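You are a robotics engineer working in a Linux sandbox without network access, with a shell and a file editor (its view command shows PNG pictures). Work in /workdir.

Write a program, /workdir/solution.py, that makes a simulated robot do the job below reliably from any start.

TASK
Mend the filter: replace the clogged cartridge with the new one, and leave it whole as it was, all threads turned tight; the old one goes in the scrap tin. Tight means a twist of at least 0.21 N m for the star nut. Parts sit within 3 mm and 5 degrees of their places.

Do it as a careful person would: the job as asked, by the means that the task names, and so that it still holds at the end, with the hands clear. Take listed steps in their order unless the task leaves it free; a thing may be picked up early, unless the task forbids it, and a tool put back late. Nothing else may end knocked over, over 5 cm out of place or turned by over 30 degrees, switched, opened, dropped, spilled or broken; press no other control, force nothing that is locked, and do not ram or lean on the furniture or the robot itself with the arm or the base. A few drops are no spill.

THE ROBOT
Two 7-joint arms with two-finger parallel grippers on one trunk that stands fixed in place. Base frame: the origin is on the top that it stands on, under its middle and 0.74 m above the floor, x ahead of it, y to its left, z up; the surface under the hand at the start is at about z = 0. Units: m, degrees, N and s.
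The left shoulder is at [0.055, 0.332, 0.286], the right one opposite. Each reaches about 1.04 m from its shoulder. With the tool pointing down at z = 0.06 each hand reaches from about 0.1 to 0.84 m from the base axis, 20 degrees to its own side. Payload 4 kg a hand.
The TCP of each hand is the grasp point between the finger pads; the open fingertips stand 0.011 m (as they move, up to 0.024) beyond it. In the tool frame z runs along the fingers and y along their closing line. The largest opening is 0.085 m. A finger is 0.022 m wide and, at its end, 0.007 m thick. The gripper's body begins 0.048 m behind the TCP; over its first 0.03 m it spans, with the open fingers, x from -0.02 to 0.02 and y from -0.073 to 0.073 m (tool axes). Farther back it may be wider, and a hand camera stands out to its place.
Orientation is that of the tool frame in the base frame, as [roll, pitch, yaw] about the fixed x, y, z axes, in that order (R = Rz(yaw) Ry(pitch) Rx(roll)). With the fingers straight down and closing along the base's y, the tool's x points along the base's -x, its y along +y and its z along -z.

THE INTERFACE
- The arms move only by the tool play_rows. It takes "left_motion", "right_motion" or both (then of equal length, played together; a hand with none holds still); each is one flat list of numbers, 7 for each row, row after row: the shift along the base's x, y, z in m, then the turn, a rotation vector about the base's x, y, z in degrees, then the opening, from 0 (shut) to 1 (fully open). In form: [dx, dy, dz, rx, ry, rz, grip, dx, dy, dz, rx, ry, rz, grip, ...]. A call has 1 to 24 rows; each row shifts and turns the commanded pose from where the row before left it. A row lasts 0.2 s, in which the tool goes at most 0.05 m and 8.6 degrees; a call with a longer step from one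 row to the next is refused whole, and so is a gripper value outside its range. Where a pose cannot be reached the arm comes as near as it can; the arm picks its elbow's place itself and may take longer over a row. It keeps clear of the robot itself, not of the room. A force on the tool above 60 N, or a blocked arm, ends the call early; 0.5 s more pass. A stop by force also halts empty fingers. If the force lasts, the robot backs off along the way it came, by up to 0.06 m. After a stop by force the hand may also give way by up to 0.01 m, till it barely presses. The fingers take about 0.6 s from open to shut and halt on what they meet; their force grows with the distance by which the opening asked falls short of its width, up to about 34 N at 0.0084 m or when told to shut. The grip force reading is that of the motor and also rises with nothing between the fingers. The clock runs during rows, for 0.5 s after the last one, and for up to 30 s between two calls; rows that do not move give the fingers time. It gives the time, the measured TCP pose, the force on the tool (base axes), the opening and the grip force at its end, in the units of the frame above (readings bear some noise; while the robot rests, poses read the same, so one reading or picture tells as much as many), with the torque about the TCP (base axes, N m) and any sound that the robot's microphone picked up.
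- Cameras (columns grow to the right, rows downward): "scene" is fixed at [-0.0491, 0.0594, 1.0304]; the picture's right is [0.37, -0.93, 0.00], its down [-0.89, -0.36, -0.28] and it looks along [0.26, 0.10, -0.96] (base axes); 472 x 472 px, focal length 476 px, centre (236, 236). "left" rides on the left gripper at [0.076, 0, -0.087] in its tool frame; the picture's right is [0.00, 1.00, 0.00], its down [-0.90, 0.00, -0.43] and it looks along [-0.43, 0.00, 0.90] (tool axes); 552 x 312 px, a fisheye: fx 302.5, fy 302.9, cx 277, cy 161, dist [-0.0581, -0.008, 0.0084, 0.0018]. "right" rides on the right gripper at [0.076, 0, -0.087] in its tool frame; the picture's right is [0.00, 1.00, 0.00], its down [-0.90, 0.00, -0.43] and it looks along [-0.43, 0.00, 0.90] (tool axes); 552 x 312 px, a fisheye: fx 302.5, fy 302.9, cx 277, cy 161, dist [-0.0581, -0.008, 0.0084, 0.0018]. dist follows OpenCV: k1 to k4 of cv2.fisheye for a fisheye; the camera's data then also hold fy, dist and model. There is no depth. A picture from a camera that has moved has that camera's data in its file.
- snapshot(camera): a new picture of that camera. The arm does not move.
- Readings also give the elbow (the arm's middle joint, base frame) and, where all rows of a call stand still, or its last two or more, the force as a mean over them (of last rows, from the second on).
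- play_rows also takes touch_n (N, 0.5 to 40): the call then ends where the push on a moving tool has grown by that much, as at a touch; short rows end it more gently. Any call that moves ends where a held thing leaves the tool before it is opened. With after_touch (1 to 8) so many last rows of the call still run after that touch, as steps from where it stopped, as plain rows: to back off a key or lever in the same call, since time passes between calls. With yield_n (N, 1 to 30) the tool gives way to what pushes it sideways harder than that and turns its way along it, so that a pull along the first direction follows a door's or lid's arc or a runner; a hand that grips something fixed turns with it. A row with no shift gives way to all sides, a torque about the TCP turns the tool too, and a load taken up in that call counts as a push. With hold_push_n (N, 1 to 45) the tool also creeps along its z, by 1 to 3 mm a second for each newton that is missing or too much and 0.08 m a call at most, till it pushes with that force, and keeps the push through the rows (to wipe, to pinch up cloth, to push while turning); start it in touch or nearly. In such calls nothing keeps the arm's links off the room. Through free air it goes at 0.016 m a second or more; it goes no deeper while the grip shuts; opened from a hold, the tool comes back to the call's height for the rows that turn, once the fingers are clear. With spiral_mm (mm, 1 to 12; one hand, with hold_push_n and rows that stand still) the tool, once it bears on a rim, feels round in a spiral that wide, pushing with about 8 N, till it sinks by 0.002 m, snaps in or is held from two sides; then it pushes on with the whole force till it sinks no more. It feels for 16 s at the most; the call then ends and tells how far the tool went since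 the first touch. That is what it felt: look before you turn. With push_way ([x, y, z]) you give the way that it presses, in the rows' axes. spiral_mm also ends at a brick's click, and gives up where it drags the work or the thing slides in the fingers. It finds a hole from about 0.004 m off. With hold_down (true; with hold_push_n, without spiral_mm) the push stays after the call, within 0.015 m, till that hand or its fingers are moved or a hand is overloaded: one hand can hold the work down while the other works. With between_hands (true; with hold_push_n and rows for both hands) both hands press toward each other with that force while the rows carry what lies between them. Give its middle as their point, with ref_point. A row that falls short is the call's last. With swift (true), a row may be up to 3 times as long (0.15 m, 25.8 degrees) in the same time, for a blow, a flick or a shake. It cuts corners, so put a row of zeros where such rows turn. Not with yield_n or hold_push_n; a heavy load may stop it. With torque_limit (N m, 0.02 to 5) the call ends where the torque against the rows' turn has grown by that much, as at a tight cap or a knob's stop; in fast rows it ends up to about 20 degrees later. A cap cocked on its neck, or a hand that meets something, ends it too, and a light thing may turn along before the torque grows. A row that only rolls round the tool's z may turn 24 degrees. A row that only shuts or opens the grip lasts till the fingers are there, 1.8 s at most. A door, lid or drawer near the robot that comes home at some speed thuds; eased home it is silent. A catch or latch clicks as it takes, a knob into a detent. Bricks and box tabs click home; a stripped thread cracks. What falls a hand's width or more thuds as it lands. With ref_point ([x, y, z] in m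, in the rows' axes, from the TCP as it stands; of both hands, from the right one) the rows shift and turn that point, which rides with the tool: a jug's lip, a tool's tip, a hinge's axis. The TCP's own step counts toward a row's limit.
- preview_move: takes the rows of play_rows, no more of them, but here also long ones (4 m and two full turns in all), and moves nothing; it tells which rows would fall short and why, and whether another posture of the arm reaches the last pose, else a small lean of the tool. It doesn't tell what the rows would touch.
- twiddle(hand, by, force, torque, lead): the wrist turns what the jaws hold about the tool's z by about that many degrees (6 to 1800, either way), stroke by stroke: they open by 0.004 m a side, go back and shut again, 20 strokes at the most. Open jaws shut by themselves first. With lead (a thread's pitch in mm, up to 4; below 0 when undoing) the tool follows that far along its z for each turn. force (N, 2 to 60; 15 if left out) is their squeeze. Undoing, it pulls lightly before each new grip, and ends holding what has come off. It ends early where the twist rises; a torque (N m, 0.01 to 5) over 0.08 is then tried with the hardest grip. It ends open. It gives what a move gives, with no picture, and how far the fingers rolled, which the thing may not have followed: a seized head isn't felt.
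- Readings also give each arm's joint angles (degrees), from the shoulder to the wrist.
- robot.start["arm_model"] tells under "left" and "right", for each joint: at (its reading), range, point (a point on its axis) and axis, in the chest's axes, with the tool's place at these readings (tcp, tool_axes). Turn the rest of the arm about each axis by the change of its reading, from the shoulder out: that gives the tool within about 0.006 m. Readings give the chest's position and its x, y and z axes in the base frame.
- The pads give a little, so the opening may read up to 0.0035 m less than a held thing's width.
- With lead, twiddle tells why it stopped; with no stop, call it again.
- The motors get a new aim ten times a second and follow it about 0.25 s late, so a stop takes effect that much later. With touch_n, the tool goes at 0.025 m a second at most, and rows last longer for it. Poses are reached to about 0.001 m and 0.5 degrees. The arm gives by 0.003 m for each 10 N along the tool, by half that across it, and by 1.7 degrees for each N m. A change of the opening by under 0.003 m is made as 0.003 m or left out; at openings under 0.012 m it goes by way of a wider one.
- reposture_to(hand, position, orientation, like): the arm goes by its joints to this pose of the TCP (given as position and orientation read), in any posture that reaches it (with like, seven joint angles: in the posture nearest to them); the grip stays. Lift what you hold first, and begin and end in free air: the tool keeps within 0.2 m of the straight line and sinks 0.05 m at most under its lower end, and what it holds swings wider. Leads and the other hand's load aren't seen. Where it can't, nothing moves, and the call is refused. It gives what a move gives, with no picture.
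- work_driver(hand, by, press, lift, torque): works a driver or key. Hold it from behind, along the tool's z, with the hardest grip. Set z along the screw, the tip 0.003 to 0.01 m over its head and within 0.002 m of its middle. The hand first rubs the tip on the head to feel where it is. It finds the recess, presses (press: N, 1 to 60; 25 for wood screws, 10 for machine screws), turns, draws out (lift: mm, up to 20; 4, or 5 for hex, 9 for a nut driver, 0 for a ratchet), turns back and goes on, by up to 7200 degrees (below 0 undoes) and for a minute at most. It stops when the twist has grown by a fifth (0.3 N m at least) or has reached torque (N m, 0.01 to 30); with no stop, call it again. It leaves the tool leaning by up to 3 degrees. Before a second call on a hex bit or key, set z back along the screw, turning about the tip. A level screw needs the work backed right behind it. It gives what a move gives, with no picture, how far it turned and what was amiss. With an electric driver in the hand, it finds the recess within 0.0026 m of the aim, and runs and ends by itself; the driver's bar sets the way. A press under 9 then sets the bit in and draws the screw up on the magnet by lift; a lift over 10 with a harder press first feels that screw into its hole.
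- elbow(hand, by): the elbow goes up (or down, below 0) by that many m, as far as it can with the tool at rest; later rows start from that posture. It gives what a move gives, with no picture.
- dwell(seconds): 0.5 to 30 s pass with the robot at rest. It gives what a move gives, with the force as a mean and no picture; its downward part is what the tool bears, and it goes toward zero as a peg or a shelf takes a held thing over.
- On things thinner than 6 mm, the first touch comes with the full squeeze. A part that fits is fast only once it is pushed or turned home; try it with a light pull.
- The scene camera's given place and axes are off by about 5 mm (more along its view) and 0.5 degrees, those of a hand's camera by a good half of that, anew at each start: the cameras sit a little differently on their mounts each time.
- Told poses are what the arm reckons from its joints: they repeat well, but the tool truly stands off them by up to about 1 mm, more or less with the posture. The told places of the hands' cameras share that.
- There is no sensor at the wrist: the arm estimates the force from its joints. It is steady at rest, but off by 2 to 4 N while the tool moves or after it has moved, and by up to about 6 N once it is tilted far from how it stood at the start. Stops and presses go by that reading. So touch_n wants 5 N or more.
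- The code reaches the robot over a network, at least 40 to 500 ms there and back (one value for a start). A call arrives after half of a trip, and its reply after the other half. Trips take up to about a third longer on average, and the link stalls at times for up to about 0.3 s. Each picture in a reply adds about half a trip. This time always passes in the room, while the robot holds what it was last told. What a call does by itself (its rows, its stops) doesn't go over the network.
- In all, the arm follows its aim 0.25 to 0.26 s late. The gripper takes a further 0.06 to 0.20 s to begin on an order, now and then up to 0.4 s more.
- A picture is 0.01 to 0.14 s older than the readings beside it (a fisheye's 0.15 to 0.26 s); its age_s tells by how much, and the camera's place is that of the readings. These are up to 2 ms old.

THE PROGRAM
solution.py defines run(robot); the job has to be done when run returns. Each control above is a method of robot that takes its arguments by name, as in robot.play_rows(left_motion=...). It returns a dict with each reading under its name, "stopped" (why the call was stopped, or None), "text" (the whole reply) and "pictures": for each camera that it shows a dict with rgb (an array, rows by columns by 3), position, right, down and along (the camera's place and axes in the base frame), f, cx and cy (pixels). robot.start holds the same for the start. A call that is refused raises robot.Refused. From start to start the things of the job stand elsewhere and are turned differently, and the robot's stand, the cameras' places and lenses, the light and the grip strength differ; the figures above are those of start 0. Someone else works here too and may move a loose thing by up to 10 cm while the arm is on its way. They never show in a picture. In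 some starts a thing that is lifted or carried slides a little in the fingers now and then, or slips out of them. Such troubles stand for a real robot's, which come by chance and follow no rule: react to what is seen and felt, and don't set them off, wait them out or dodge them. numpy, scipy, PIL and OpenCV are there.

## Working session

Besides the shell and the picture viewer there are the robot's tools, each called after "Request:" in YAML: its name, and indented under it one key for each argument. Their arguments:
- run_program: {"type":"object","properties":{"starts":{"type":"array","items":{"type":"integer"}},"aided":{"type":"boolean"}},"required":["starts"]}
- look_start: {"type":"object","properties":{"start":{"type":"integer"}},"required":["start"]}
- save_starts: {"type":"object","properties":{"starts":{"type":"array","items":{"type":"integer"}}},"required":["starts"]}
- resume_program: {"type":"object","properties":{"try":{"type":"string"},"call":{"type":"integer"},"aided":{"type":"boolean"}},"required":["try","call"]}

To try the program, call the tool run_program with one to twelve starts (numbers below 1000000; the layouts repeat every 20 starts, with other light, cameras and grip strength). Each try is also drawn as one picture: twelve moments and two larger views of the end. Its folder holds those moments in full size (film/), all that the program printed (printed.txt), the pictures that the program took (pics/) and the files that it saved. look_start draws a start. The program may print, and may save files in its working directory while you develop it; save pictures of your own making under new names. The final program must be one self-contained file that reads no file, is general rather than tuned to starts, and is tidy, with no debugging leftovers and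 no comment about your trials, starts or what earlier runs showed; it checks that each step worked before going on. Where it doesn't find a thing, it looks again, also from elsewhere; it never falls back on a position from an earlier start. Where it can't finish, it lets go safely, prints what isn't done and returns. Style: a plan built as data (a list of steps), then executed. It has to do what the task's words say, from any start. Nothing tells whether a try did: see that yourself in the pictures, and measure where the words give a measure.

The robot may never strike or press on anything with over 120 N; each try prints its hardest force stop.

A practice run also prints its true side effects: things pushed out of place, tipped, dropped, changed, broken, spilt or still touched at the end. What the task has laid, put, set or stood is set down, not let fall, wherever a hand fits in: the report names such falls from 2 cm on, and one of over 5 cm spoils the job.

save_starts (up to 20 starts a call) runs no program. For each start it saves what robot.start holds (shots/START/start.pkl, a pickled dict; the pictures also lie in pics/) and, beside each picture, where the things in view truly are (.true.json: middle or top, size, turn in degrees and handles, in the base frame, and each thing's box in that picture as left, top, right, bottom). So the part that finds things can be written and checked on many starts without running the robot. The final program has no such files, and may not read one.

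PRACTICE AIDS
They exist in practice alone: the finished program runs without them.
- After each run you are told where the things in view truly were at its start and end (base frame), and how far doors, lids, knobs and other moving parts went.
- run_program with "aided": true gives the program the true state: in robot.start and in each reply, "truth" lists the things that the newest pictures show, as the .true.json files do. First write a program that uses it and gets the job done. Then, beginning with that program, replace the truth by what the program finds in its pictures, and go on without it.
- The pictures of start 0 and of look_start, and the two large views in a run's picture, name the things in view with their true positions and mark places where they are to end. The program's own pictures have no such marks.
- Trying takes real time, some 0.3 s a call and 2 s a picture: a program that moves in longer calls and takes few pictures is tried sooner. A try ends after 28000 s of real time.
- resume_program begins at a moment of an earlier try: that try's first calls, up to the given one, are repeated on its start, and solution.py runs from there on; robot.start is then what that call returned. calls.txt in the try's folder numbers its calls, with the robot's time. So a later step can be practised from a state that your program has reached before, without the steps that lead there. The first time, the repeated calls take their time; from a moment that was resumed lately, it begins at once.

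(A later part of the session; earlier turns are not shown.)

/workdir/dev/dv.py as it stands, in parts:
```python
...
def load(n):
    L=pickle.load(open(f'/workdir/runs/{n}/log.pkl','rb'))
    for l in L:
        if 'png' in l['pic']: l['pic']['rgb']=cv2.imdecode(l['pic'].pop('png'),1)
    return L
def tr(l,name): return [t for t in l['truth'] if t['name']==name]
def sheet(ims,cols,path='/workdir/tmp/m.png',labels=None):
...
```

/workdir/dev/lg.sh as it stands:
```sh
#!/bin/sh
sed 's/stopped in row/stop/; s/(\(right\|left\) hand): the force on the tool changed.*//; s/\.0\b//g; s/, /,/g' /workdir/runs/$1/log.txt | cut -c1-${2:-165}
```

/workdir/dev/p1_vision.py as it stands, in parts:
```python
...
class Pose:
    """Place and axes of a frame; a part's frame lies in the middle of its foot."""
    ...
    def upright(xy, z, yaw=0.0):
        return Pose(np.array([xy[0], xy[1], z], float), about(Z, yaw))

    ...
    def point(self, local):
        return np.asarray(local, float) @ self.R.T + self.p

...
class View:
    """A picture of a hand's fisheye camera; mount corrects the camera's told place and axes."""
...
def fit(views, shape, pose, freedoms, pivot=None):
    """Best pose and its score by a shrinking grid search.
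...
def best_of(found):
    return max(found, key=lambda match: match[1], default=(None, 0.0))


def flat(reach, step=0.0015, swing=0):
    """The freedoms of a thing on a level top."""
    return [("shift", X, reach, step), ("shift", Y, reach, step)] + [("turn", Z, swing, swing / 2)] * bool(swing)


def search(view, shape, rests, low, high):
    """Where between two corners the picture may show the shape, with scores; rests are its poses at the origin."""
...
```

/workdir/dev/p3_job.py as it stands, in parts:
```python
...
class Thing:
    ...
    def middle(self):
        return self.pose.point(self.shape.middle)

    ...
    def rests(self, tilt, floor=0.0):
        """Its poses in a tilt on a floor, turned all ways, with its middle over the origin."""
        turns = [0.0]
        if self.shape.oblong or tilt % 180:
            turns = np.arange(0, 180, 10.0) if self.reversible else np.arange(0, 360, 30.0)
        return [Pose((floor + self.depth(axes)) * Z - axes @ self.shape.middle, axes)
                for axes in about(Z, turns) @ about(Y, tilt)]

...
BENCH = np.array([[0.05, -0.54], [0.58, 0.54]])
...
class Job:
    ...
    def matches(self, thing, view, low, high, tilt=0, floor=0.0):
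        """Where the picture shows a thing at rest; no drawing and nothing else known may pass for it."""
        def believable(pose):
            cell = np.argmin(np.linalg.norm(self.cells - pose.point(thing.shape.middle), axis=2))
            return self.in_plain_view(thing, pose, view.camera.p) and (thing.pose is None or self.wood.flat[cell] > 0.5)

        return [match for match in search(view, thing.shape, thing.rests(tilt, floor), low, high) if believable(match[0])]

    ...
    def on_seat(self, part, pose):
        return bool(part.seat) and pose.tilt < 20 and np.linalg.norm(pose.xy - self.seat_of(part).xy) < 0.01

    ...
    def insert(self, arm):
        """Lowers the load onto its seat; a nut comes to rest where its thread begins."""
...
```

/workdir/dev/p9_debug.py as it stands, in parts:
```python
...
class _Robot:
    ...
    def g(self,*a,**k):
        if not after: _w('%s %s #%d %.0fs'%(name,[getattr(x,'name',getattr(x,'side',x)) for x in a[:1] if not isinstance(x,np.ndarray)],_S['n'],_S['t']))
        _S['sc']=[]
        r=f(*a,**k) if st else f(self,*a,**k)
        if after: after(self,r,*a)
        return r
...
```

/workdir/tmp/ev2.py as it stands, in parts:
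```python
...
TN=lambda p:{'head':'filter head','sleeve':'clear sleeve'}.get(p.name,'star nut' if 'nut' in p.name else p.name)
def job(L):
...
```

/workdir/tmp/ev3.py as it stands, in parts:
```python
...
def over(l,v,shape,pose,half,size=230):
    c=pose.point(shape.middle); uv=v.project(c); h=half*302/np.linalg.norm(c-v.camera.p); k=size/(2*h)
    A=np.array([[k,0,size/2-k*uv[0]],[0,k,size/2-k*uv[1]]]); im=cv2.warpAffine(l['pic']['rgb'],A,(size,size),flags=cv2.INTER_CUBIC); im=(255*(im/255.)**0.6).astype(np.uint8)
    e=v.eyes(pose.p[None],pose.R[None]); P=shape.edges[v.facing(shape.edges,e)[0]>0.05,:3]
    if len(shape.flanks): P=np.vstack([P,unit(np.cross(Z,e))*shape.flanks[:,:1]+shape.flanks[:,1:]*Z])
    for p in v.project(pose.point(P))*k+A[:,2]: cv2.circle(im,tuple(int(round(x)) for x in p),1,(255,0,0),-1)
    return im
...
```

View /workdir/runs/024_start67/film.png

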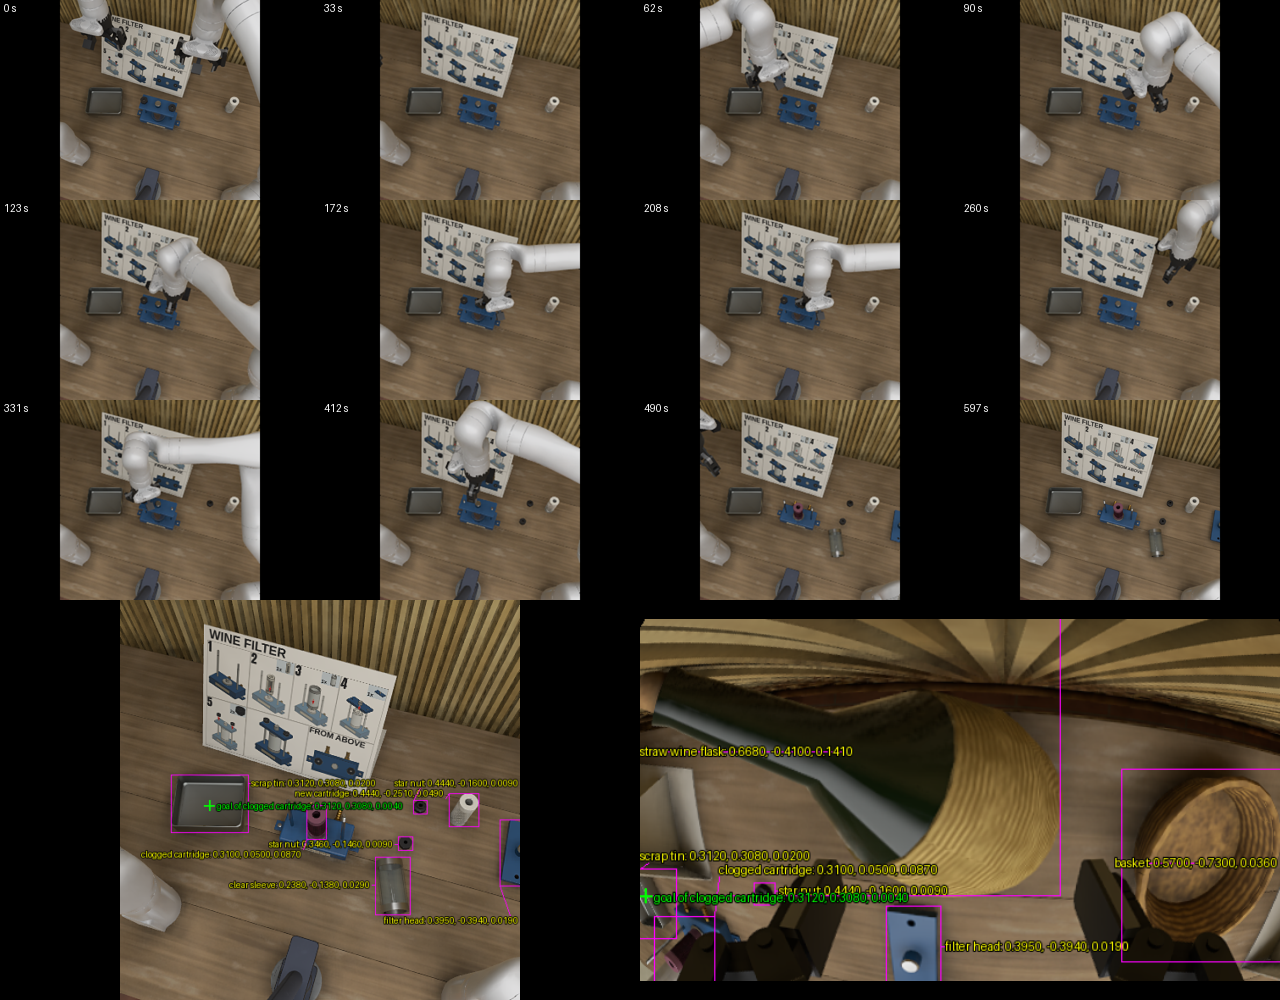

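```bash
cd /workdir; tail_() { dev/lg.sh 024_start$1 125 | awk '{a[NR]=$0; if(/DROP/) last=NR} END{for(i=last;i<=NR;i++) print a[i]}' | grep -v "free_hands" | head -$2; }; for s in 62 66 70 65; do echo "== $s"; tail_ $s 22; done; python - <<'E'
import sys; sys.path.insert(0,'/workdir/dev')
from dv import *
for n,k in (('69',8),('62',6)):
    L=load('024_start'+n); print(n,[(l['hand'][0],np.round(l['p'],2).tolist(),round(Pose(l['p'],l['R']).yaw)) for l in L[-k:]])
E
```

```text
== 62
DROP ('sleeve','off')
TROUBLE #199 485s the sleeve slipped out of the fingers
hunt ['sleeve'] #199 485s
  agree[43] 3 views 0.37 [231,236,29] err [-529,-18,2] tilt 90/90
   #216 549s reposture_to None None None [238.6,140.2,419.8] [46,-7,-1,92,0,95,134]
  agree[47] 3 views 0.39 [233,238,29] err [-527,-16,2] tilt 90/90
TROUBLE #232 603s the right arm fell short of its aim
hunt ['sleeve'] #232 603s
  agree[51] 3 views 0.37 [235,235,26] err [-525,-19,-1] tilt 90/73
  agree[55] 3 views 0.38 [233,239,29] err [-527,-15,2] tilt 90/90
TROUBLE #264 716s the right arm fell short of its aim
hunt ['sleeve'] #264 716s
  agree[59] 3 views 0.36 [287,315,29] err [-473,61,2] tilt 90/90
  agree[63] 3 views 0.38 [236,237,26] err [-524,-17,-1] tilt 90/70
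TROUBLE #297 831s the right arm fell short of its aim
give_up [] #297 831s
END 300 calls 840 s; cpu 105 elbow y,z 0.493 0.4899 q1 133.8
== 66
DROP ('new cartridge','on')
TROUBLE #262 671s the new cartridge slipped out of the fingers
pick ['new cartridge'] #262 671s
hunt ['new cartridge'] #262 671s
   #278 732s reposture_to None None None [239,139.6,418.9] [46,-7,-0,92,-0,95,134]
  agree[70] 4 views 0.31 [375,228,20] err [62,639,-0] tilt 90/90
  agree[71] 2 views 0.33 [339,245,20] err [26,656,-0] tilt 90/90
  agree[73] 3 views 0.24 [304,212,20] err [-9,623,-0] tilt 90/90
  agree[78] 5 views 0.18 [375,-17,48] err [62,394,28] tilt 90/0
  agree[83] 5 views 0.17 [355,4,67] err [42,415,47] tilt 90/1
   #341 933s reposture_to None None None [369.5,109.3,299.7] [65,32,19,64,-10,84,46]
  agree[89] 5 views 0.17 [375,18,48] err [62,429,28] tilt 90/0
  agree[91] 3 views 0.24 [363,146,20] err [50,557,-0] tilt 90/90
TROUBLE #358 989s the new cartridge is nowhere to be seen
pick ['new cartridge'] #358 989s
hunt ['new cartridge'] #358 989s
TROUBLE #378 1053s the right arm fell short of its aim
pick ['new cartridge'] #378 1053s
hunt ['new cartridge'] #378 1053s
TROUBLE #398 1111s the right arm fell short of its aim
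give_up [] #398 1111s
END 399 calls 1115.9 s; cpu 142 elbow y,z 0.505 0.5049 q1 144.7
== 70
DROP ('sleeve','off')
TROUBLE #291 716s the sleeve slipped out of the fingers
hunt ['sleeve'] #291 716s
  agree[66] 3 views 0.34 [318,177,29] err [50,495,-0] tilt 90/90
  agree[69] 3 views 0.35 [286,247,29] err [18,565,-0] tilt 90/90
  agree[71] 3 views 0.36 [292,237,29] err [24,555,-0] tilt 90/90
  agree[77] 5 views 0.18 [588,-414,29] err [320,-96,-0] tilt 90/90
TROUBLE #340 891s the right hand met something on its way
hunt ['sleeve'] #340 891s
  agree[84] 3 views 0.35 [283,249,29] err [12,555,-0] tilt 90/90
  agree[86] 3 views 0.37 [297,240,29] err [26,546,-0] tilt 90/90
  agree[91] 5 views 0.22 [440,-255,29] err [169,51,-0] tilt 90/90
  agree[95] 5 views 0.27 [530,-282,29] err [288,126,-0] tilt 90/90
   #388 1071s reposture_to None None None [332.6,-414.4,299.7] [-121,1,-102,108,1,72,-120]
   #392 1079s reposture_to None None None [333.5,-414.9,300] [-108,1,-89,108,1,72,-120]
   #396 1093s reposture_to None None None [473.9,-421.9,300.5] [-14,16,-1,88,-0,75,-35]
   #399 1098s r {} [482.9,-301,262.9] F [2.8,-0.7,0.2] Tz -0.12 w 0.0847 stop 13 (right hand): the force on the tool passed i
TROUBLE #399 1098s the right arm was stopped: stop 13 (right hand): the force on the tool passed its limit at 60 N (the readi
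hunt ['sleeve'] #399 1098s
  agree[103] 5 views 0.22 [470,-207,29] err [236,230,-0] tilt 90/90
  agree[106] 3 views 0.36 [305,209,26] err [71,646,-3] tilt 90/72
  agree[108] 3 views 0.36 [285,250,29] err [51,687,-0] tilt 90/90
== 65
DROP ('new cartridge','on')
TROUBLE #286 675s the new cartridge slipped out of the fingers
pick ['new cartridge'] #286 675s
hunt ['new cartridge'] #286 675s
  agree[70] 4 views 0.16 [366,79,48] err [-13,170,28] tilt 90/0
  agree[74] 5 views 0.56 [380,-91,20] err [1,0,-0] tilt 90/90
  grasp right 99 0
  sight[75] new cartr 1 [0.63] 0.63 [379,-90,20] err [0,1,-0] tilt 90/90
  sight[76] new cartr 1 [0.63] 0.63 [380,-90,20] err [1,1,-0] tilt 90/90
TROUBLE #315 753s the new cartridge is not between the fingers
pick ['new cartridge'] #317 757s
hunt ['new cartridge'] #317 757s
  agree[82] 5 views 0.61 [380,-91,20] err [1,0,-0] tilt 90/90
   #330 798s reposture_to None None None [270.3,-461,420.6] [-42,-8,-9,93,-1,96,2]
  grasp left 98 0
  sight[83] new cartr 1 [0.58] 0.58 [381,-90,20] err [2,1,-0] tilt 90/90
  sight[84] new cartr 1 [0.61] 0.61 [380,-89,20] err [1,2,-0] tilt 90/90
TROUBLE #344 822s the new cartridge is not between the fingers
pick ['new cartridge'] #346 827s
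hunt ['new cartridge'] #346 827s
  agree[90] 5 views 0.61 [380,-91,20] err [1,0,-0] tilt 90/90
  grasp right 99 -15
69 [('r', [0.36, -0.01, 0.23], -90), ('r', [0.36, -0.01, 0.18], -90), ('r', [0.36, -0.01, 0.23], 25), ('r', [0.45, -0.12, 0.42], 88), ('r', [0.15, 0.19, 0.1], 128), ('r', [0.45, -0.12, 0.42], 89), ('r', [0.13, 0.2, 0.09], 130), ('r', [0.45, -0.12, 0.42], 88)]
62 [('r', [0.19, 0.23, 0.25], 25), ('r', [0.33, -0.28, 0.42], 90), ('l', [0.24, 0.14, 0.42], 0), ('r', [0.28, 0.15, 0.25], 118), ('r', [0.14, 0.19, 0.25], 28), ('r', [0.28, 0.19, 0.25], 119)]
```

```bash
cd /workdir; for s in 62 66 70 65 67; do dev/lg.sh 024_start$s 110 | awk '/DROP.*nut/{f=1} /pick \[.left star/{f=0} f' | grep "agree\|grasp\|release\|TROUBLE\|between\|land" | tr -s ' ' | cut -c1-75 | tr '\n' ';' | cut -c1-900; echo; done; cat > tmp/ev5.py <<'E'
import sys,re; sys.path.insert(0,'/workdir/dev'); sys.path.insert(0,'/workdir/tmp')
from ev2 import *; from ev3 import over
def state(n,name):
    L=load(n); J=job(L); p={t.name:t for t in J.things}[name]
    t0=[float(re.search(r'(\d+)s',x)[1]) for x in open(f'/workdir/runs/{n}/log.txt') if 'TROUBLE' in x and name+' slipped' in x][0]
    H=[i for i,l in enumerate(L) if l['t']>t0 and l['tag'][-2]=='hunt']
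    last={}
    for l in L[:H[0]+1]:
        for k in {t['name'] for t in l['truth']}:
            T=tr(l,k)
            if k!='star nut' or len(T)==2: last[k]=T
    for th in J.things[:-1]:
        T=last[TN(th)]; t=sorted(T,key=lambda t:t['centre'][2])[0 if th is J.nuts[0] else -1]; c=np.array(t['centre'])
        th.pose=Pose.upright(c,c[2]-th.shape.middle[2],t['yaw']); th.fitted=J.on_seat(th,th.pose)
    p.fitted=False; T=[t for i in H[:6] for t in tr(L[i],TN(p)) if t['centre'][2]<0.12]
    return L,J,p,H,np.array(T[0]['centre']) if T else np.zeros(3)
CASES=[('024_start67','sleeve'),('024_start70','sleeve'),('024_start66','new cartridge'),('024_start65','new cartridge'),('024_start69','right star nut'),('024_start62','sleeve')]
if __name__=='__main__':
    ims=[];lab=[]
    for n,name in CASES[:5]:
        L,J,p,H,c=state(n,name); print(n,name,c)
        for i in H[:4]:
            v=View(L[i]['pic'],L[i]['mount'])
            M=sorted([m for t in p.tilts for m in J.matches(p,v,*BENCH,t)],key=lambda m:-m[1])[:4]
            b=best_of([fit([v],p.shape,Pose(r.p+c*[1,1,0],r.R),flat(0.003,swing=6)) for t in p.tilts for r in p.rests(t)])
            print('  ',i,'true %.2f'%b[1],[(np.round(g.point(p.shape.middle)[:2],2).tolist(),round(s,2)) for g,s in M])
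            if i in H[:2]: ims.append(over(L[i],v,p.shape,b[0],0.1,200)); lab.append('%s %d %.2f'%(n[-2:],i,b[1]))
    sheet(ims,5,labels=lab)
E
python tmp/ev5.py
```

```text
TROUBLE #86 235s the right star nut slipped out of the fingers; agree[24] 5 views 0.76 [396,-185,9] err [0,-0,0] tilt 0/0;

TROUBLE #86 261s the right star nut slipped out of the fingers; agree[24] 5 views 0.77 [384,-198,9] err [0,-0,0] tilt 0/0;

TROUBLE #87 254s the right star nut slipped out of the fingers; agree[23] 4 views 0.73 [359,18,9] err [1,-1,0] tilt 180/180; grasp right 120 40; between[26] [0.57] err [1,-1,0] tilt 180/180; release [320,80,0] (np.float64(150),90); land 6.6 [8,73,-45,81,-1,59,-64]; agree[33] 5 views 0.59 [317,82,15] err [0,-1,0] tilt 90/90; grasp right 149 40; between[36] [0.68] err [0,-1,0] tilt 90/90; release [395,-395,0] (np.float64(60),0); land 5.2 [-61,54,-9,124,-60,45,-7]; grasp right 180 0;TROUBLE #181 456s the right star nut is not between the fingers; agree[47] 5 views 0.76 [438,-455,9] err [-0,-1,0] tilt 0/0;

TROUBLE #86 247s the right star nut slipped out of the fingers; agree[23] 4 views 0.75 [257,19,9] err [1,0,0] tilt 0/0; grasp right 270 0; between[26] [0.72] err [1,0,0] tilt 0/0; release [220,-20,0] (np.float64(150),0); land 4.7 [48,37,-20,124,31,24,-123];

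TROUBLE #83 226s the right star nut slipped out of the fingers; agree[24] 5 views 0.71 [445,-161,9] err [1,-1,0] tilt 180/180;

024_start67 sleeve [ 0.24 -0.14  0.03]
   41 true 0.41 [([0.52, -0.43], 0.46), ([0.56, 0.01], 0.38), ([0.51, -0.4], 0.34), ([0.53, -0.41], 0.33)]
   48 true 0.41 [([0.53, -0.43], 0.43), ([0.59, -0.47], 0.42), ([0.53, 0.02], 0.39), ([0.56, 0.01], 0.35)]
024_start70 sleeve [ 0.27 -0.32  0.03]
   64 true 0.44 [([0.36, 0.17], 0.49), ([0.15, 0.53], 0.42), ([0.37, 0.07], 0.37), ([0.13, 0.51], 0.36)]
   67 true 0.45 [([0.3, 0.21], 0.51), ([0.28, 0.24], 0.44), ([0.31, 0.21], 0.43), ([0.32, 0.19], 0.4)]
   72 true 0.43 [([0.56, -0.3], 0.27)]
   73 true 0.52 [([0.59, -0.42], 0.44), ([0.59, -0.39], 0.4), ([0.28, 0.23], 0.38), ([0.58, 0.11], 0.38)]
024_start66 new cartridge [ 0.31 -0.41  0.02]
   61 true 0.08 [([0.57, 0.1], 0.41), ([0.48, -0.14], 0.25)]
   62 true 0.63 [([0.31, -0.41], 0.63), ([0.3, -0.4], 0.43), ([0.32, -0.42], 0.41), ([0.32, -0.41], 0.35)]
   63 true 0.57 [([0.31, -0.41], 0.57), ([0.33, -0.4], 0.33), ([0.3, -0.37], 0.32), ([0.31, -0.38], 0.32)]
   64 true 0.61 [([0.32, -0.41], 0.61), ([0.33, -0.42], 0.48), ([0.3, -0.38], 0.33), ([0.31, -0.4], 0.33)]
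024_start65 new cartridge [ 0.38 -0.09  0.02]
   67 true 0.54 [([0.37, 0.08], 0.55), ([0.38, -0.09], 0.54), ([0.38, -0.07], 0.37), ([0.38, -0.1], 0.33)]
   78 true 0.71 [([0.38, -0.09], 0.71), ([0.38, -0.08], 0.4), ([0.38, -0.12], 0.38), ([0.38, -0.11], 0.31)]
   86 true 0.71 [([0.38, -0.09], 0.71), ([0.38, -0.12], 0.38), ([0.38, -0.08], 0.36), ([0.38, -0.11], 0.33)]
024_start69 right star nut [0. 0. 0.]
   20 true 0.54 [([0.13, 0.22], 0.63), ([0.09, 0.28], 0.62), ([0.14, 0.21], 0.61), ([0.13, 0.23], 0.59)]
   22 true 0.51 [([0.11, 0.23], 0.65), ([0.11, 0.24], 0.65), ([0.09, 0.27], 0.64), ([0.13, 0.21], 0.63)]
   24 true 0.51 [([0.07, 0.29], 0.63), ([0.11, 0.25], 0.63), ([0.09, 0.27], 0.62), ([0.13, 0.21], 0.61)]
```

```bash
cd /workdir; ls; ls dev tmp | head -120; wc -l dev/p1_vision.py dev/p2_arm.py dev/p3_job.py; cat mk.sh
```

```text
body.py
dev
lib0.py
lib1.py
mk.sh
pics
runs
shots
solution.py
start0
tmp
dev:
cal0.py
dv.py
lg.sh
old_p2.py
old_p3.py
p1_vision.py
p2_arm.py
p3_job.py
p9_debug.py
sl.py
sol.py
sol_v1.py
t1.py
t2.py
t3.py
t4.py
v0.py
v1_p1.py
v1_p2.py
v1_p3.py

tmp:
a.py
a.txt
b.py
b.txt
c.py
ev1.py
ev2.py
ev3.py
ev4.py
ev5.py
f_cle.pkl
f_clo.pkl
f_new.pkl
fall.py
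hand.py
hold.py
lay.py
m.png
mont.py
n.png
o1.txt
o2.txt
ov.py
scenes0.png
scenes1.png
showlog.py
srch.py
  311 dev/p1_vision.py
  299 dev/p2_arm.py
  614 dev/p3_job.py
 1224 total
#!/bin/sh
cd /workdir; cat dev/p1_vision.py dev/p2_arm.py dev/p3_job.py > dev/sol.py
if [ "$1" = final ]; then cp dev/sol.py solution.py; else cat dev/sol.py dev/p9_debug.py > solution.py; fi
python -c "import solution"
```

```bash
cd /workdir; cat dev/p1_vision.py
```

```text
import contextlib
import itertools
from dataclasses import dataclass, replace

import cv2
import numpy as np
from scipy.optimize import least_squares
from scipy.spatial import cKDTree
from scipy.spatial.transform import Rotation

X, Y, Z = np.eye(3)


def about(axis, degrees):
    """Rotation matrix (or a stack of them) about an axis."""
    return Rotation.from_rotvec(np.multiply.outer(degrees, axis), degrees=True).as_matrix()


def wrap(degrees, period=360.0):
    return (degrees + period / 2) % period - period / 2


@dataclass
class Pose:
    """Place and axes of a frame; a part's frame lies in the middle of its foot."""
    p: np.ndarray
    R: np.ndarray

    @staticmethod
    def upright(xy, z, yaw=0.0):
        return Pose(np.array([xy[0], xy[1], z], float), about(Z, yaw))

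    @property
    def xy(self):
        return self.p[:2]

    @property
    def yaw(self):
        return float(np.degrees(np.arctan2(-self.R[0, 1], self.R[1, 1])))

    @property
    def tilt(self):
        return float(np.degrees(np.arccos(np.clip(self.R[2, 2], -1, 1))))

    def point(self, local):
        return np.asarray(local, float) @ self.R.T + self.p

    def inverse(self):
        return Pose(-self.R.T @ self.p, self.R.T)

    def __matmul__(self, other):
        return Pose(self.point(other.p), self.R @ other.R)


# ---------------------------------------------------------------- shapes

UP, SIDE, UNDER = 90, 0, -90   # which way a face looks, as the elevation of its normal


def outline(points, out, faces):
    """Rows of point, tangent and the normals of the one or two faces that meet there."""
    normals = [np.cos(angle) * out + np.sin(angle) * Z for angle in np.radians([faces[0], faces[-1]])]
    return np.hstack([points, np.cross(Z, out), *normals])


def circle(radius, z, faces=(UP,), x=0.0, n=36):
    out = about(Z, np.arange(n) * 360 / n) @ X
    return outline(radius * out + [x, 0, z], out, faces)


def rectangle(length, width, z, faces=(UP,), spacing=0.007):
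    sides = [(half * out + s * span * np.cross(Z, out) + z * Z, out)
             for axis, half, span in ((X, length / 2, width), (Y, width / 2, length)) for out in (axis, -axis)
             for s in np.linspace(-0.42, 0.42, round(span / spacing))]
    return outline(*map(np.array, zip(*sides)), faces)


def flank(radius, low, high, n):
    """Rows of signed radius and height along both sides of a cylinder, whose outline moves with the eye."""
    return np.array(list(itertools.product((-radius, radius), np.linspace(low, high, n))))


def patch(colour, *outlines):
    return colour, np.vstack(outlines)


class Shape:
    """What a thing looks like: its outlines, and patches of points with the colour that they show."""

    def __init__(self, height, outlines, patches, flanks=np.empty((0, 2))):
        self.middle = height / 2 * Z
        self.edges, self.patches, self.flanks = np.vstack(outlines), patches, flanks
        self.oblong = not len(flanks)


def tube_shape(colour, height, radius, bore, cap):
    ends = [circle(r, z, faces, n=n) for z, end in ((height, UP), (0, UNDER))
            for r, faces, n in ((radius, (end, SIDE), 36), (bore, (end,), 24))]
    seams = [circle(radius, z, (SIDE,), n=18) for z in (cap, height - cap)]
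    paint = [circle((radius + bore) / 2, z, (end,), n=8) for z, end in ((height, UP), (0, UNDER))]
    paint += [circle(radius, share * height, (SIDE,), n=6) for share in (0.2, 0.5, 0.8)]
    return Shape(height, ends + seams, [patch(colour, *paint)], flank(radius, 0.003, height - 0.003, 16))


ROD = 0.058   # from the filter's middle to each of its threaded rods
NUT_SHAPE = Shape(0.018, [circle(0.014, 0.0178, (UP, SIDE)), circle(0.004, 0.018, n=18),
                          circle(0.0139, 0.006, (SIDE, UNDER)), circle(0.0088, 0.0, (-45, UNDER), n=24),
                          circle(0.004, 0.0, (UNDER,), n=18)],
                  [patch("black", circle(0.009, 0.012, (UP, UNDER), n=8), circle(0.009, 0.012, (SIDE,), n=6))],
                  np.vstack([flank(0.0142, 0.008, 0.016, 4), flank(0.0088, 0.001, 0.003, 2)]))
PLATE = [rectangle(0.143, 0.061, 0.0165), circle(0.0118, 0.0356, n=24)]
PLATE_PAINT = patch("blue", rectangle(0.08, 0.048, 0.017, spacing=0.025))
HEAD_SHAPE = Shape(0.037, PLATE + [circle(0.0052, 0.017, x=x, n=14) for x in (-ROD, ROD)], [PLATE_PAINT])
CLOSED_SHAPE = Shape(0.037, PLATE + [circle(r, 0.035, x=x, n=18) for x in (-ROD, ROD) for r in (0.004, 0.014)],
                     [PLATE_PAINT, patch("black", *[circle(0.009, 0.035, x=x, n=4) for x in (-ROD, ROD)])])
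SLEEVE_SHAPE = tube_shape("grey", 0.11, 0.0292, 0.0248, 0.014)
NEW_SHAPE, OLD_SHAPE = (tube_shape(colour, 0.097, 0.0196, 0.0076, 0.016) for colour in ("white", "purple"))
TIN_SHAPE = Shape(0.04, [rectangle(0.1565, 0.1265, 0.04)],
                  [patch("grey", rectangle(0.14, 0.11, 0.04, spacing=0.04)),
                   patch("wood", rectangle(0.2, 0.17, 0.02, spacing=0.05))])


# ---------------------------------------------------------------- pictures

SEEN = 0.55        # least score of a fit that counts as the thing itself, wherever one picture shows it
CONFIRMED = 0.42   # the same where the thing is expected, or where several pictures agree


def ramp(value, zero, one):
    return np.clip((value - zero) / (one - zero), 0, 1)


class View:
    """A picture of a hand's fisheye camera; mount corrects the camera's told place and axes."""

    def __init__(self, picture, mount):
        u, _, vt = np.linalg.svd(np.column_stack([picture[k] for k in ("right", "down", "along")]))
        self.told = Pose(np.array(picture["position"], float), u @ vt)
        self.focal = np.array([picture["f"], picture["fy"]])
        self.centre = np.array([picture["cx"], picture["cy"]]) - 0.5
        self.dist = np.array(picture["dist"], float)
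        self.remount(mount)
        log = np.log(np.asarray(picture["rgb"], np.float32) + 8)
        red, green, blue = cv2.split(log)
        self.tones = cv2.merge([(red + green + blue) / 3, red - blue, green - (red + blue) / 2])
        self.size = np.array(log.shape[1::-1])
        self.colours = self._colours()
        self.edges = {blur: self._edges(blur) for blur in (0.8, 2.0)}

    def remount(self, mount):
        self.camera = self.told @ Pose(mount[:3], Rotation.from_rotvec(mount[3:]).as_matrix())

    def project(self, points):
        q = (points - self.camera.p) @ self.camera.R
        r = np.hypot(q[..., 0], q[..., 1]) + 1e-12
        angle = np.arctan2(r, q[..., 2])
        a2, k = np.minimum(angle, 1.3) ** 2, self.dist
        bent = angle * (1 + a2 * (k[0] + a2 * (k[1] + a2 * (k[2] + a2 * k[3]))))
        return q[..., :2] * (bent / r)[..., None] * self.focal + self.centre

    def inside(self, pixels):
        return ((pixels > 1) & (pixels < self.size - 2)).all(-1)

    @staticmethod
    def sample(image, pixels):
        pixels = pixels.astype(np.float32)
        return cv2.remap(image, pixels[..., 0], pixels[..., 1], cv2.INTER_LINEAR)

    def _colours(self):
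        """How well each pixel fits each colour, judged against the bench's wood in the same picture."""
        tones = cv2.GaussianBlur(self.tones, (0, 0), 0.9)
        pixels = self.project(np.mgrid[0.1:0.6:0.008, -0.55:0.5:0.008, 0:1][..., 0].transpose(1, 2, 0))
        bench = self.sample(tones, pixels)[self.inside(pixels)]
        warm = bench[bench[:, 1] > np.percentile(bench[:, 1], 90) - 0.16]
        light, warmth, green = cv2.split(tones - np.median(warm, 0).astype(np.float32))
        grey = ramp(warmth, -0.1, -0.22) * ramp(warmth, -0.9, -0.65) * ramp(green, -0.2, -0.12)
        black = grey * ramp(light, 0.45, 0.15)
        return {"wood": ramp(abs(warmth), 0.22, 0.14) * ramp(abs(green), 0.1, 0.06) * ramp(light, -1.2, -0.9),
                "blue": ramp(warmth, -0.55, -0.8),
                "purple": ramp(green, -0.12, -0.2),
                "grey": grey,
                "white": grey * ramp(light, 0.0, 0.3),
                "black": black,
                "not black": 1 - black}

    def _edges(self, blur):
        """Edge strength from 0 to 1 as a vector at twice the angle of the edge's normal."""
        tones = cv2.GaussianBlur(self.tones * np.float32([1, 0.5, 1]), (0, 0), blur)
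        gx, gy = (cv2.Scharr(tones, -1, *order, scale=1 / 32) for order in ((1, 0), (0, 1)))
        doubled = np.dstack([(gx * gx - gy * gy).sum(2), 2 * (gx * gy).sum(2)])
        strength = np.sqrt(np.linalg.norm(doubled, axis=2, keepdims=True)) + 1e-6
        return doubled / (strength * (strength + 0.08 / blur))

    def eyes(self, places, axes):
        """The camera's place in the frame of each pose."""
        return np.einsum("ni,nij->nj", self.camera.p - places, axes)

    @staticmethod
    def facing(rows, eyes):
        """For each eye and each row of an outline, the cosine under which the better of its faces is seen."""
        heights = [eyes @ normals.T - (normals * rows[:, :3]).sum(1) for normals in (rows[:, 6:9], rows[:, 9:])]
        return np.maximum(*heights) / np.linalg.norm(eyes - rows[:, :3].mean(0), axis=1, keepdims=True)

    def colour_score(self, shape, places, axes):
        scores = []
        for colour, rows in shape.patches:
            shown = ramp(self.facing(rows, self.eyes(places, axes)), 0.3, 0.9)
            pixels = self.project(rows[:, :3] @ axes.transpose(0, 2, 1) + places[:, None])
            scores.append((self.sample(self.colours[colour], pixels) * shown).sum(1) / (shown.sum(1) + 1e-6))
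        return np.min(scores, 0)

    def edge_score(self, shape, places, axes, blur):
        """For each pose, how well the picture's edges run along those of the shape's outlines that show."""
        eyes, (radii, heights) = self.eyes(places, axes), shape.flanks.T
        across = np.cross(Z, eyes)[:, None]
        aside = np.linalg.norm(across, axis=2) + 1e-9
        flanks = across * (radii / aside)[..., None] + np.outer(heights, Z)
        local = np.hstack([np.tile(shape.edges[:, :3], (len(eyes), 1, 1)), flanks])
        tangents = np.vstack([shape.edges[:, 3:6], np.tile(Z, (len(radii), 1))])
        shown = np.hstack([ramp(self.facing(shape.edges, eyes), 0, 0.15),
                           aside / np.hypot(aside, eyes[:, 2:] - heights)])
        points = local @ axes.transpose(0, 2, 1) + places[:, None]
        pixels = self.project(points)
        run = self.project(points + 1e-4 * tangents @ axes.transpose(0, 2, 1)) - pixels
        du, dv = run[..., 0], run[..., 1]
        edges = self.sample(self.edges[blur], pixels)
        agree = (edges[..., 0] * (dv * dv - du * du) - edges[..., 1] * 2 * du * dv) / (du * du + dv * dv + 1e-12)
        return (agree * shown).sum(1) / (shown.sum(1) + 1e-6)


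def fit(views, shape, pose, freedoms, pivot=None):
    """Best pose and its score by a shrinking grid search.

    A freedom is ("shift" or "turn", axis in the base frame, reach, first step); turns go about the pivot,
    a point of the part, or else about its middle.
    """
    pivot = shape.middle if pivot is None else pivot
    for level in range(5):
        grids = [step * np.arange(-round(reach / step), round(reach / step) + 1) if level == 0
                 else step * 0.5 ** level * np.arange(-2, 3) for _, _, reach, step in freedoms]
        values = np.array(list(itertools.product(*grids)))
        centres, axes = np.tile(pose.point(pivot), (len(values), 1)), np.tile(pose.R, (len(values), 1, 1))
        for (kind, axis, _, _), value in zip(freedoms, values.T):
            if kind == "shift":
                centres += np.outer(value, axis)
            else:
                axes = about(axis, value) @ axes
        places = centres - axes @ pivot
        scores = np.mean([view.edge_score(shape, places, axes, 2.0 if level < 1 else 0.8)
                          + 0.2 * view.colour_score(shape, places, axes) for view in views], 0)
        best = int(np.argmax(scores))
        pose = Pose(places[best], axes[best])
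    return pose, float(scores[best])


def best_of(found):
    return max(found, key=lambda match: match[1], default=(None, 0.0))


def flat(reach, step=0.0015, swing=0):
    """The freedoms of a thing on a level top."""
    return [("shift", X, reach, step), ("shift", Y, reach, step)] + [("turn", Z, swing, swing / 2)] * bool(swing)


def search(view, shape, rests, low, high):
    """Where between two corners the picture may show the shape, with scores; rests are its poses at the origin."""
    middle = rests[0].point(shape.middle)
    step = (5 if shape.oblong else 2.3) * (view.camera.p[2] - 2 * middle[2] + rests[0].p[2]) / view.focal[0]
    grid = np.mgrid[low[0]:high[0]:step, low[1]:high[1]:step, 0:1].reshape(3, -1).T
    grid = grid[view.inside(view.project(grid + middle))]
    rough = []
    for rest, first in itertools.product(rests, range(0, len(grid), 8000)):
        places = grid[first:first + 8000] + rest.p
        axes = np.tile(rest.R, (len(places), 1, 1))
        colour = view.colour_score(shape, places, axes)
        keep = np.flatnonzero(colour > 0.35)
        if len(keep):
            scores = view.edge_score(shape, places[keep], axes[keep], 2.0) + 0.3 * colour[keep]
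            rough += [(scores[i], Pose(places[keep[i]], rest.R)) for i in np.argsort(-scores)[:40]]
    seeds = []
    for _, pose in sorted(rough, key=lambda entry: -entry[0]):
        if len(seeds) < 6 and all(np.linalg.norm(pose.point(shape.middle) - seed.point(shape.middle)) > 0.02
                                  for seed in seeds):
            seeds.append(pose)
    return [fit([view], shape, seed, flat(2 * step, step / 2, 180 / len(rests) * (len(rests) > 1)))
            for seed in seeds]


def solve_mount(views, head):
    """The camera's mounting error and the head's pose that make all views of the closed filter agree."""
    marks = np.array([[x, y, 0.017] for x in (-0.07, 0.07) for y in (-0.03, 0.03)]
                     + [[x, 0, 0.035] for x in (-ROD, 0, ROD)])
    mount = np.zeros(6)

    def misfit(guess):
        points = Pose.upright(guess[6:8], head.p[2], guess[8]).point(marks)
        for view in views:
            view.remount(guess[:6])
        return np.concatenate([guess[:3] / 0.004, guess[3:6] / 0.006]
                              + [(view.project(points) - pixels).ravel() / 1.5 for view, pixels in zip(views, seen)])

    for reach in (0.018, 0.004):
        fits = []
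        for view in views:
            view.remount(mount)
            fits.append(fit([view], CLOSED_SHAPE, head,
                            flat(reach, 0.002) + [("shift", Z, 0.004, 0.004), ("turn", Z, 1.5, 1.5)]))
        seen = [view.project(pose.point(marks)) for view, (pose, _) in zip(views, fits)]
        best = least_squares(misfit, [*mount, *head.xy, head.yaw], x_scale=[0.001] * 8 + [1], loss="soft_l1").x
        mount, head = best[:6], Pose.upright(best[6:8], head.p[2], best[8])
    return mount, head, float(np.median([score for _, score in fits]))
```

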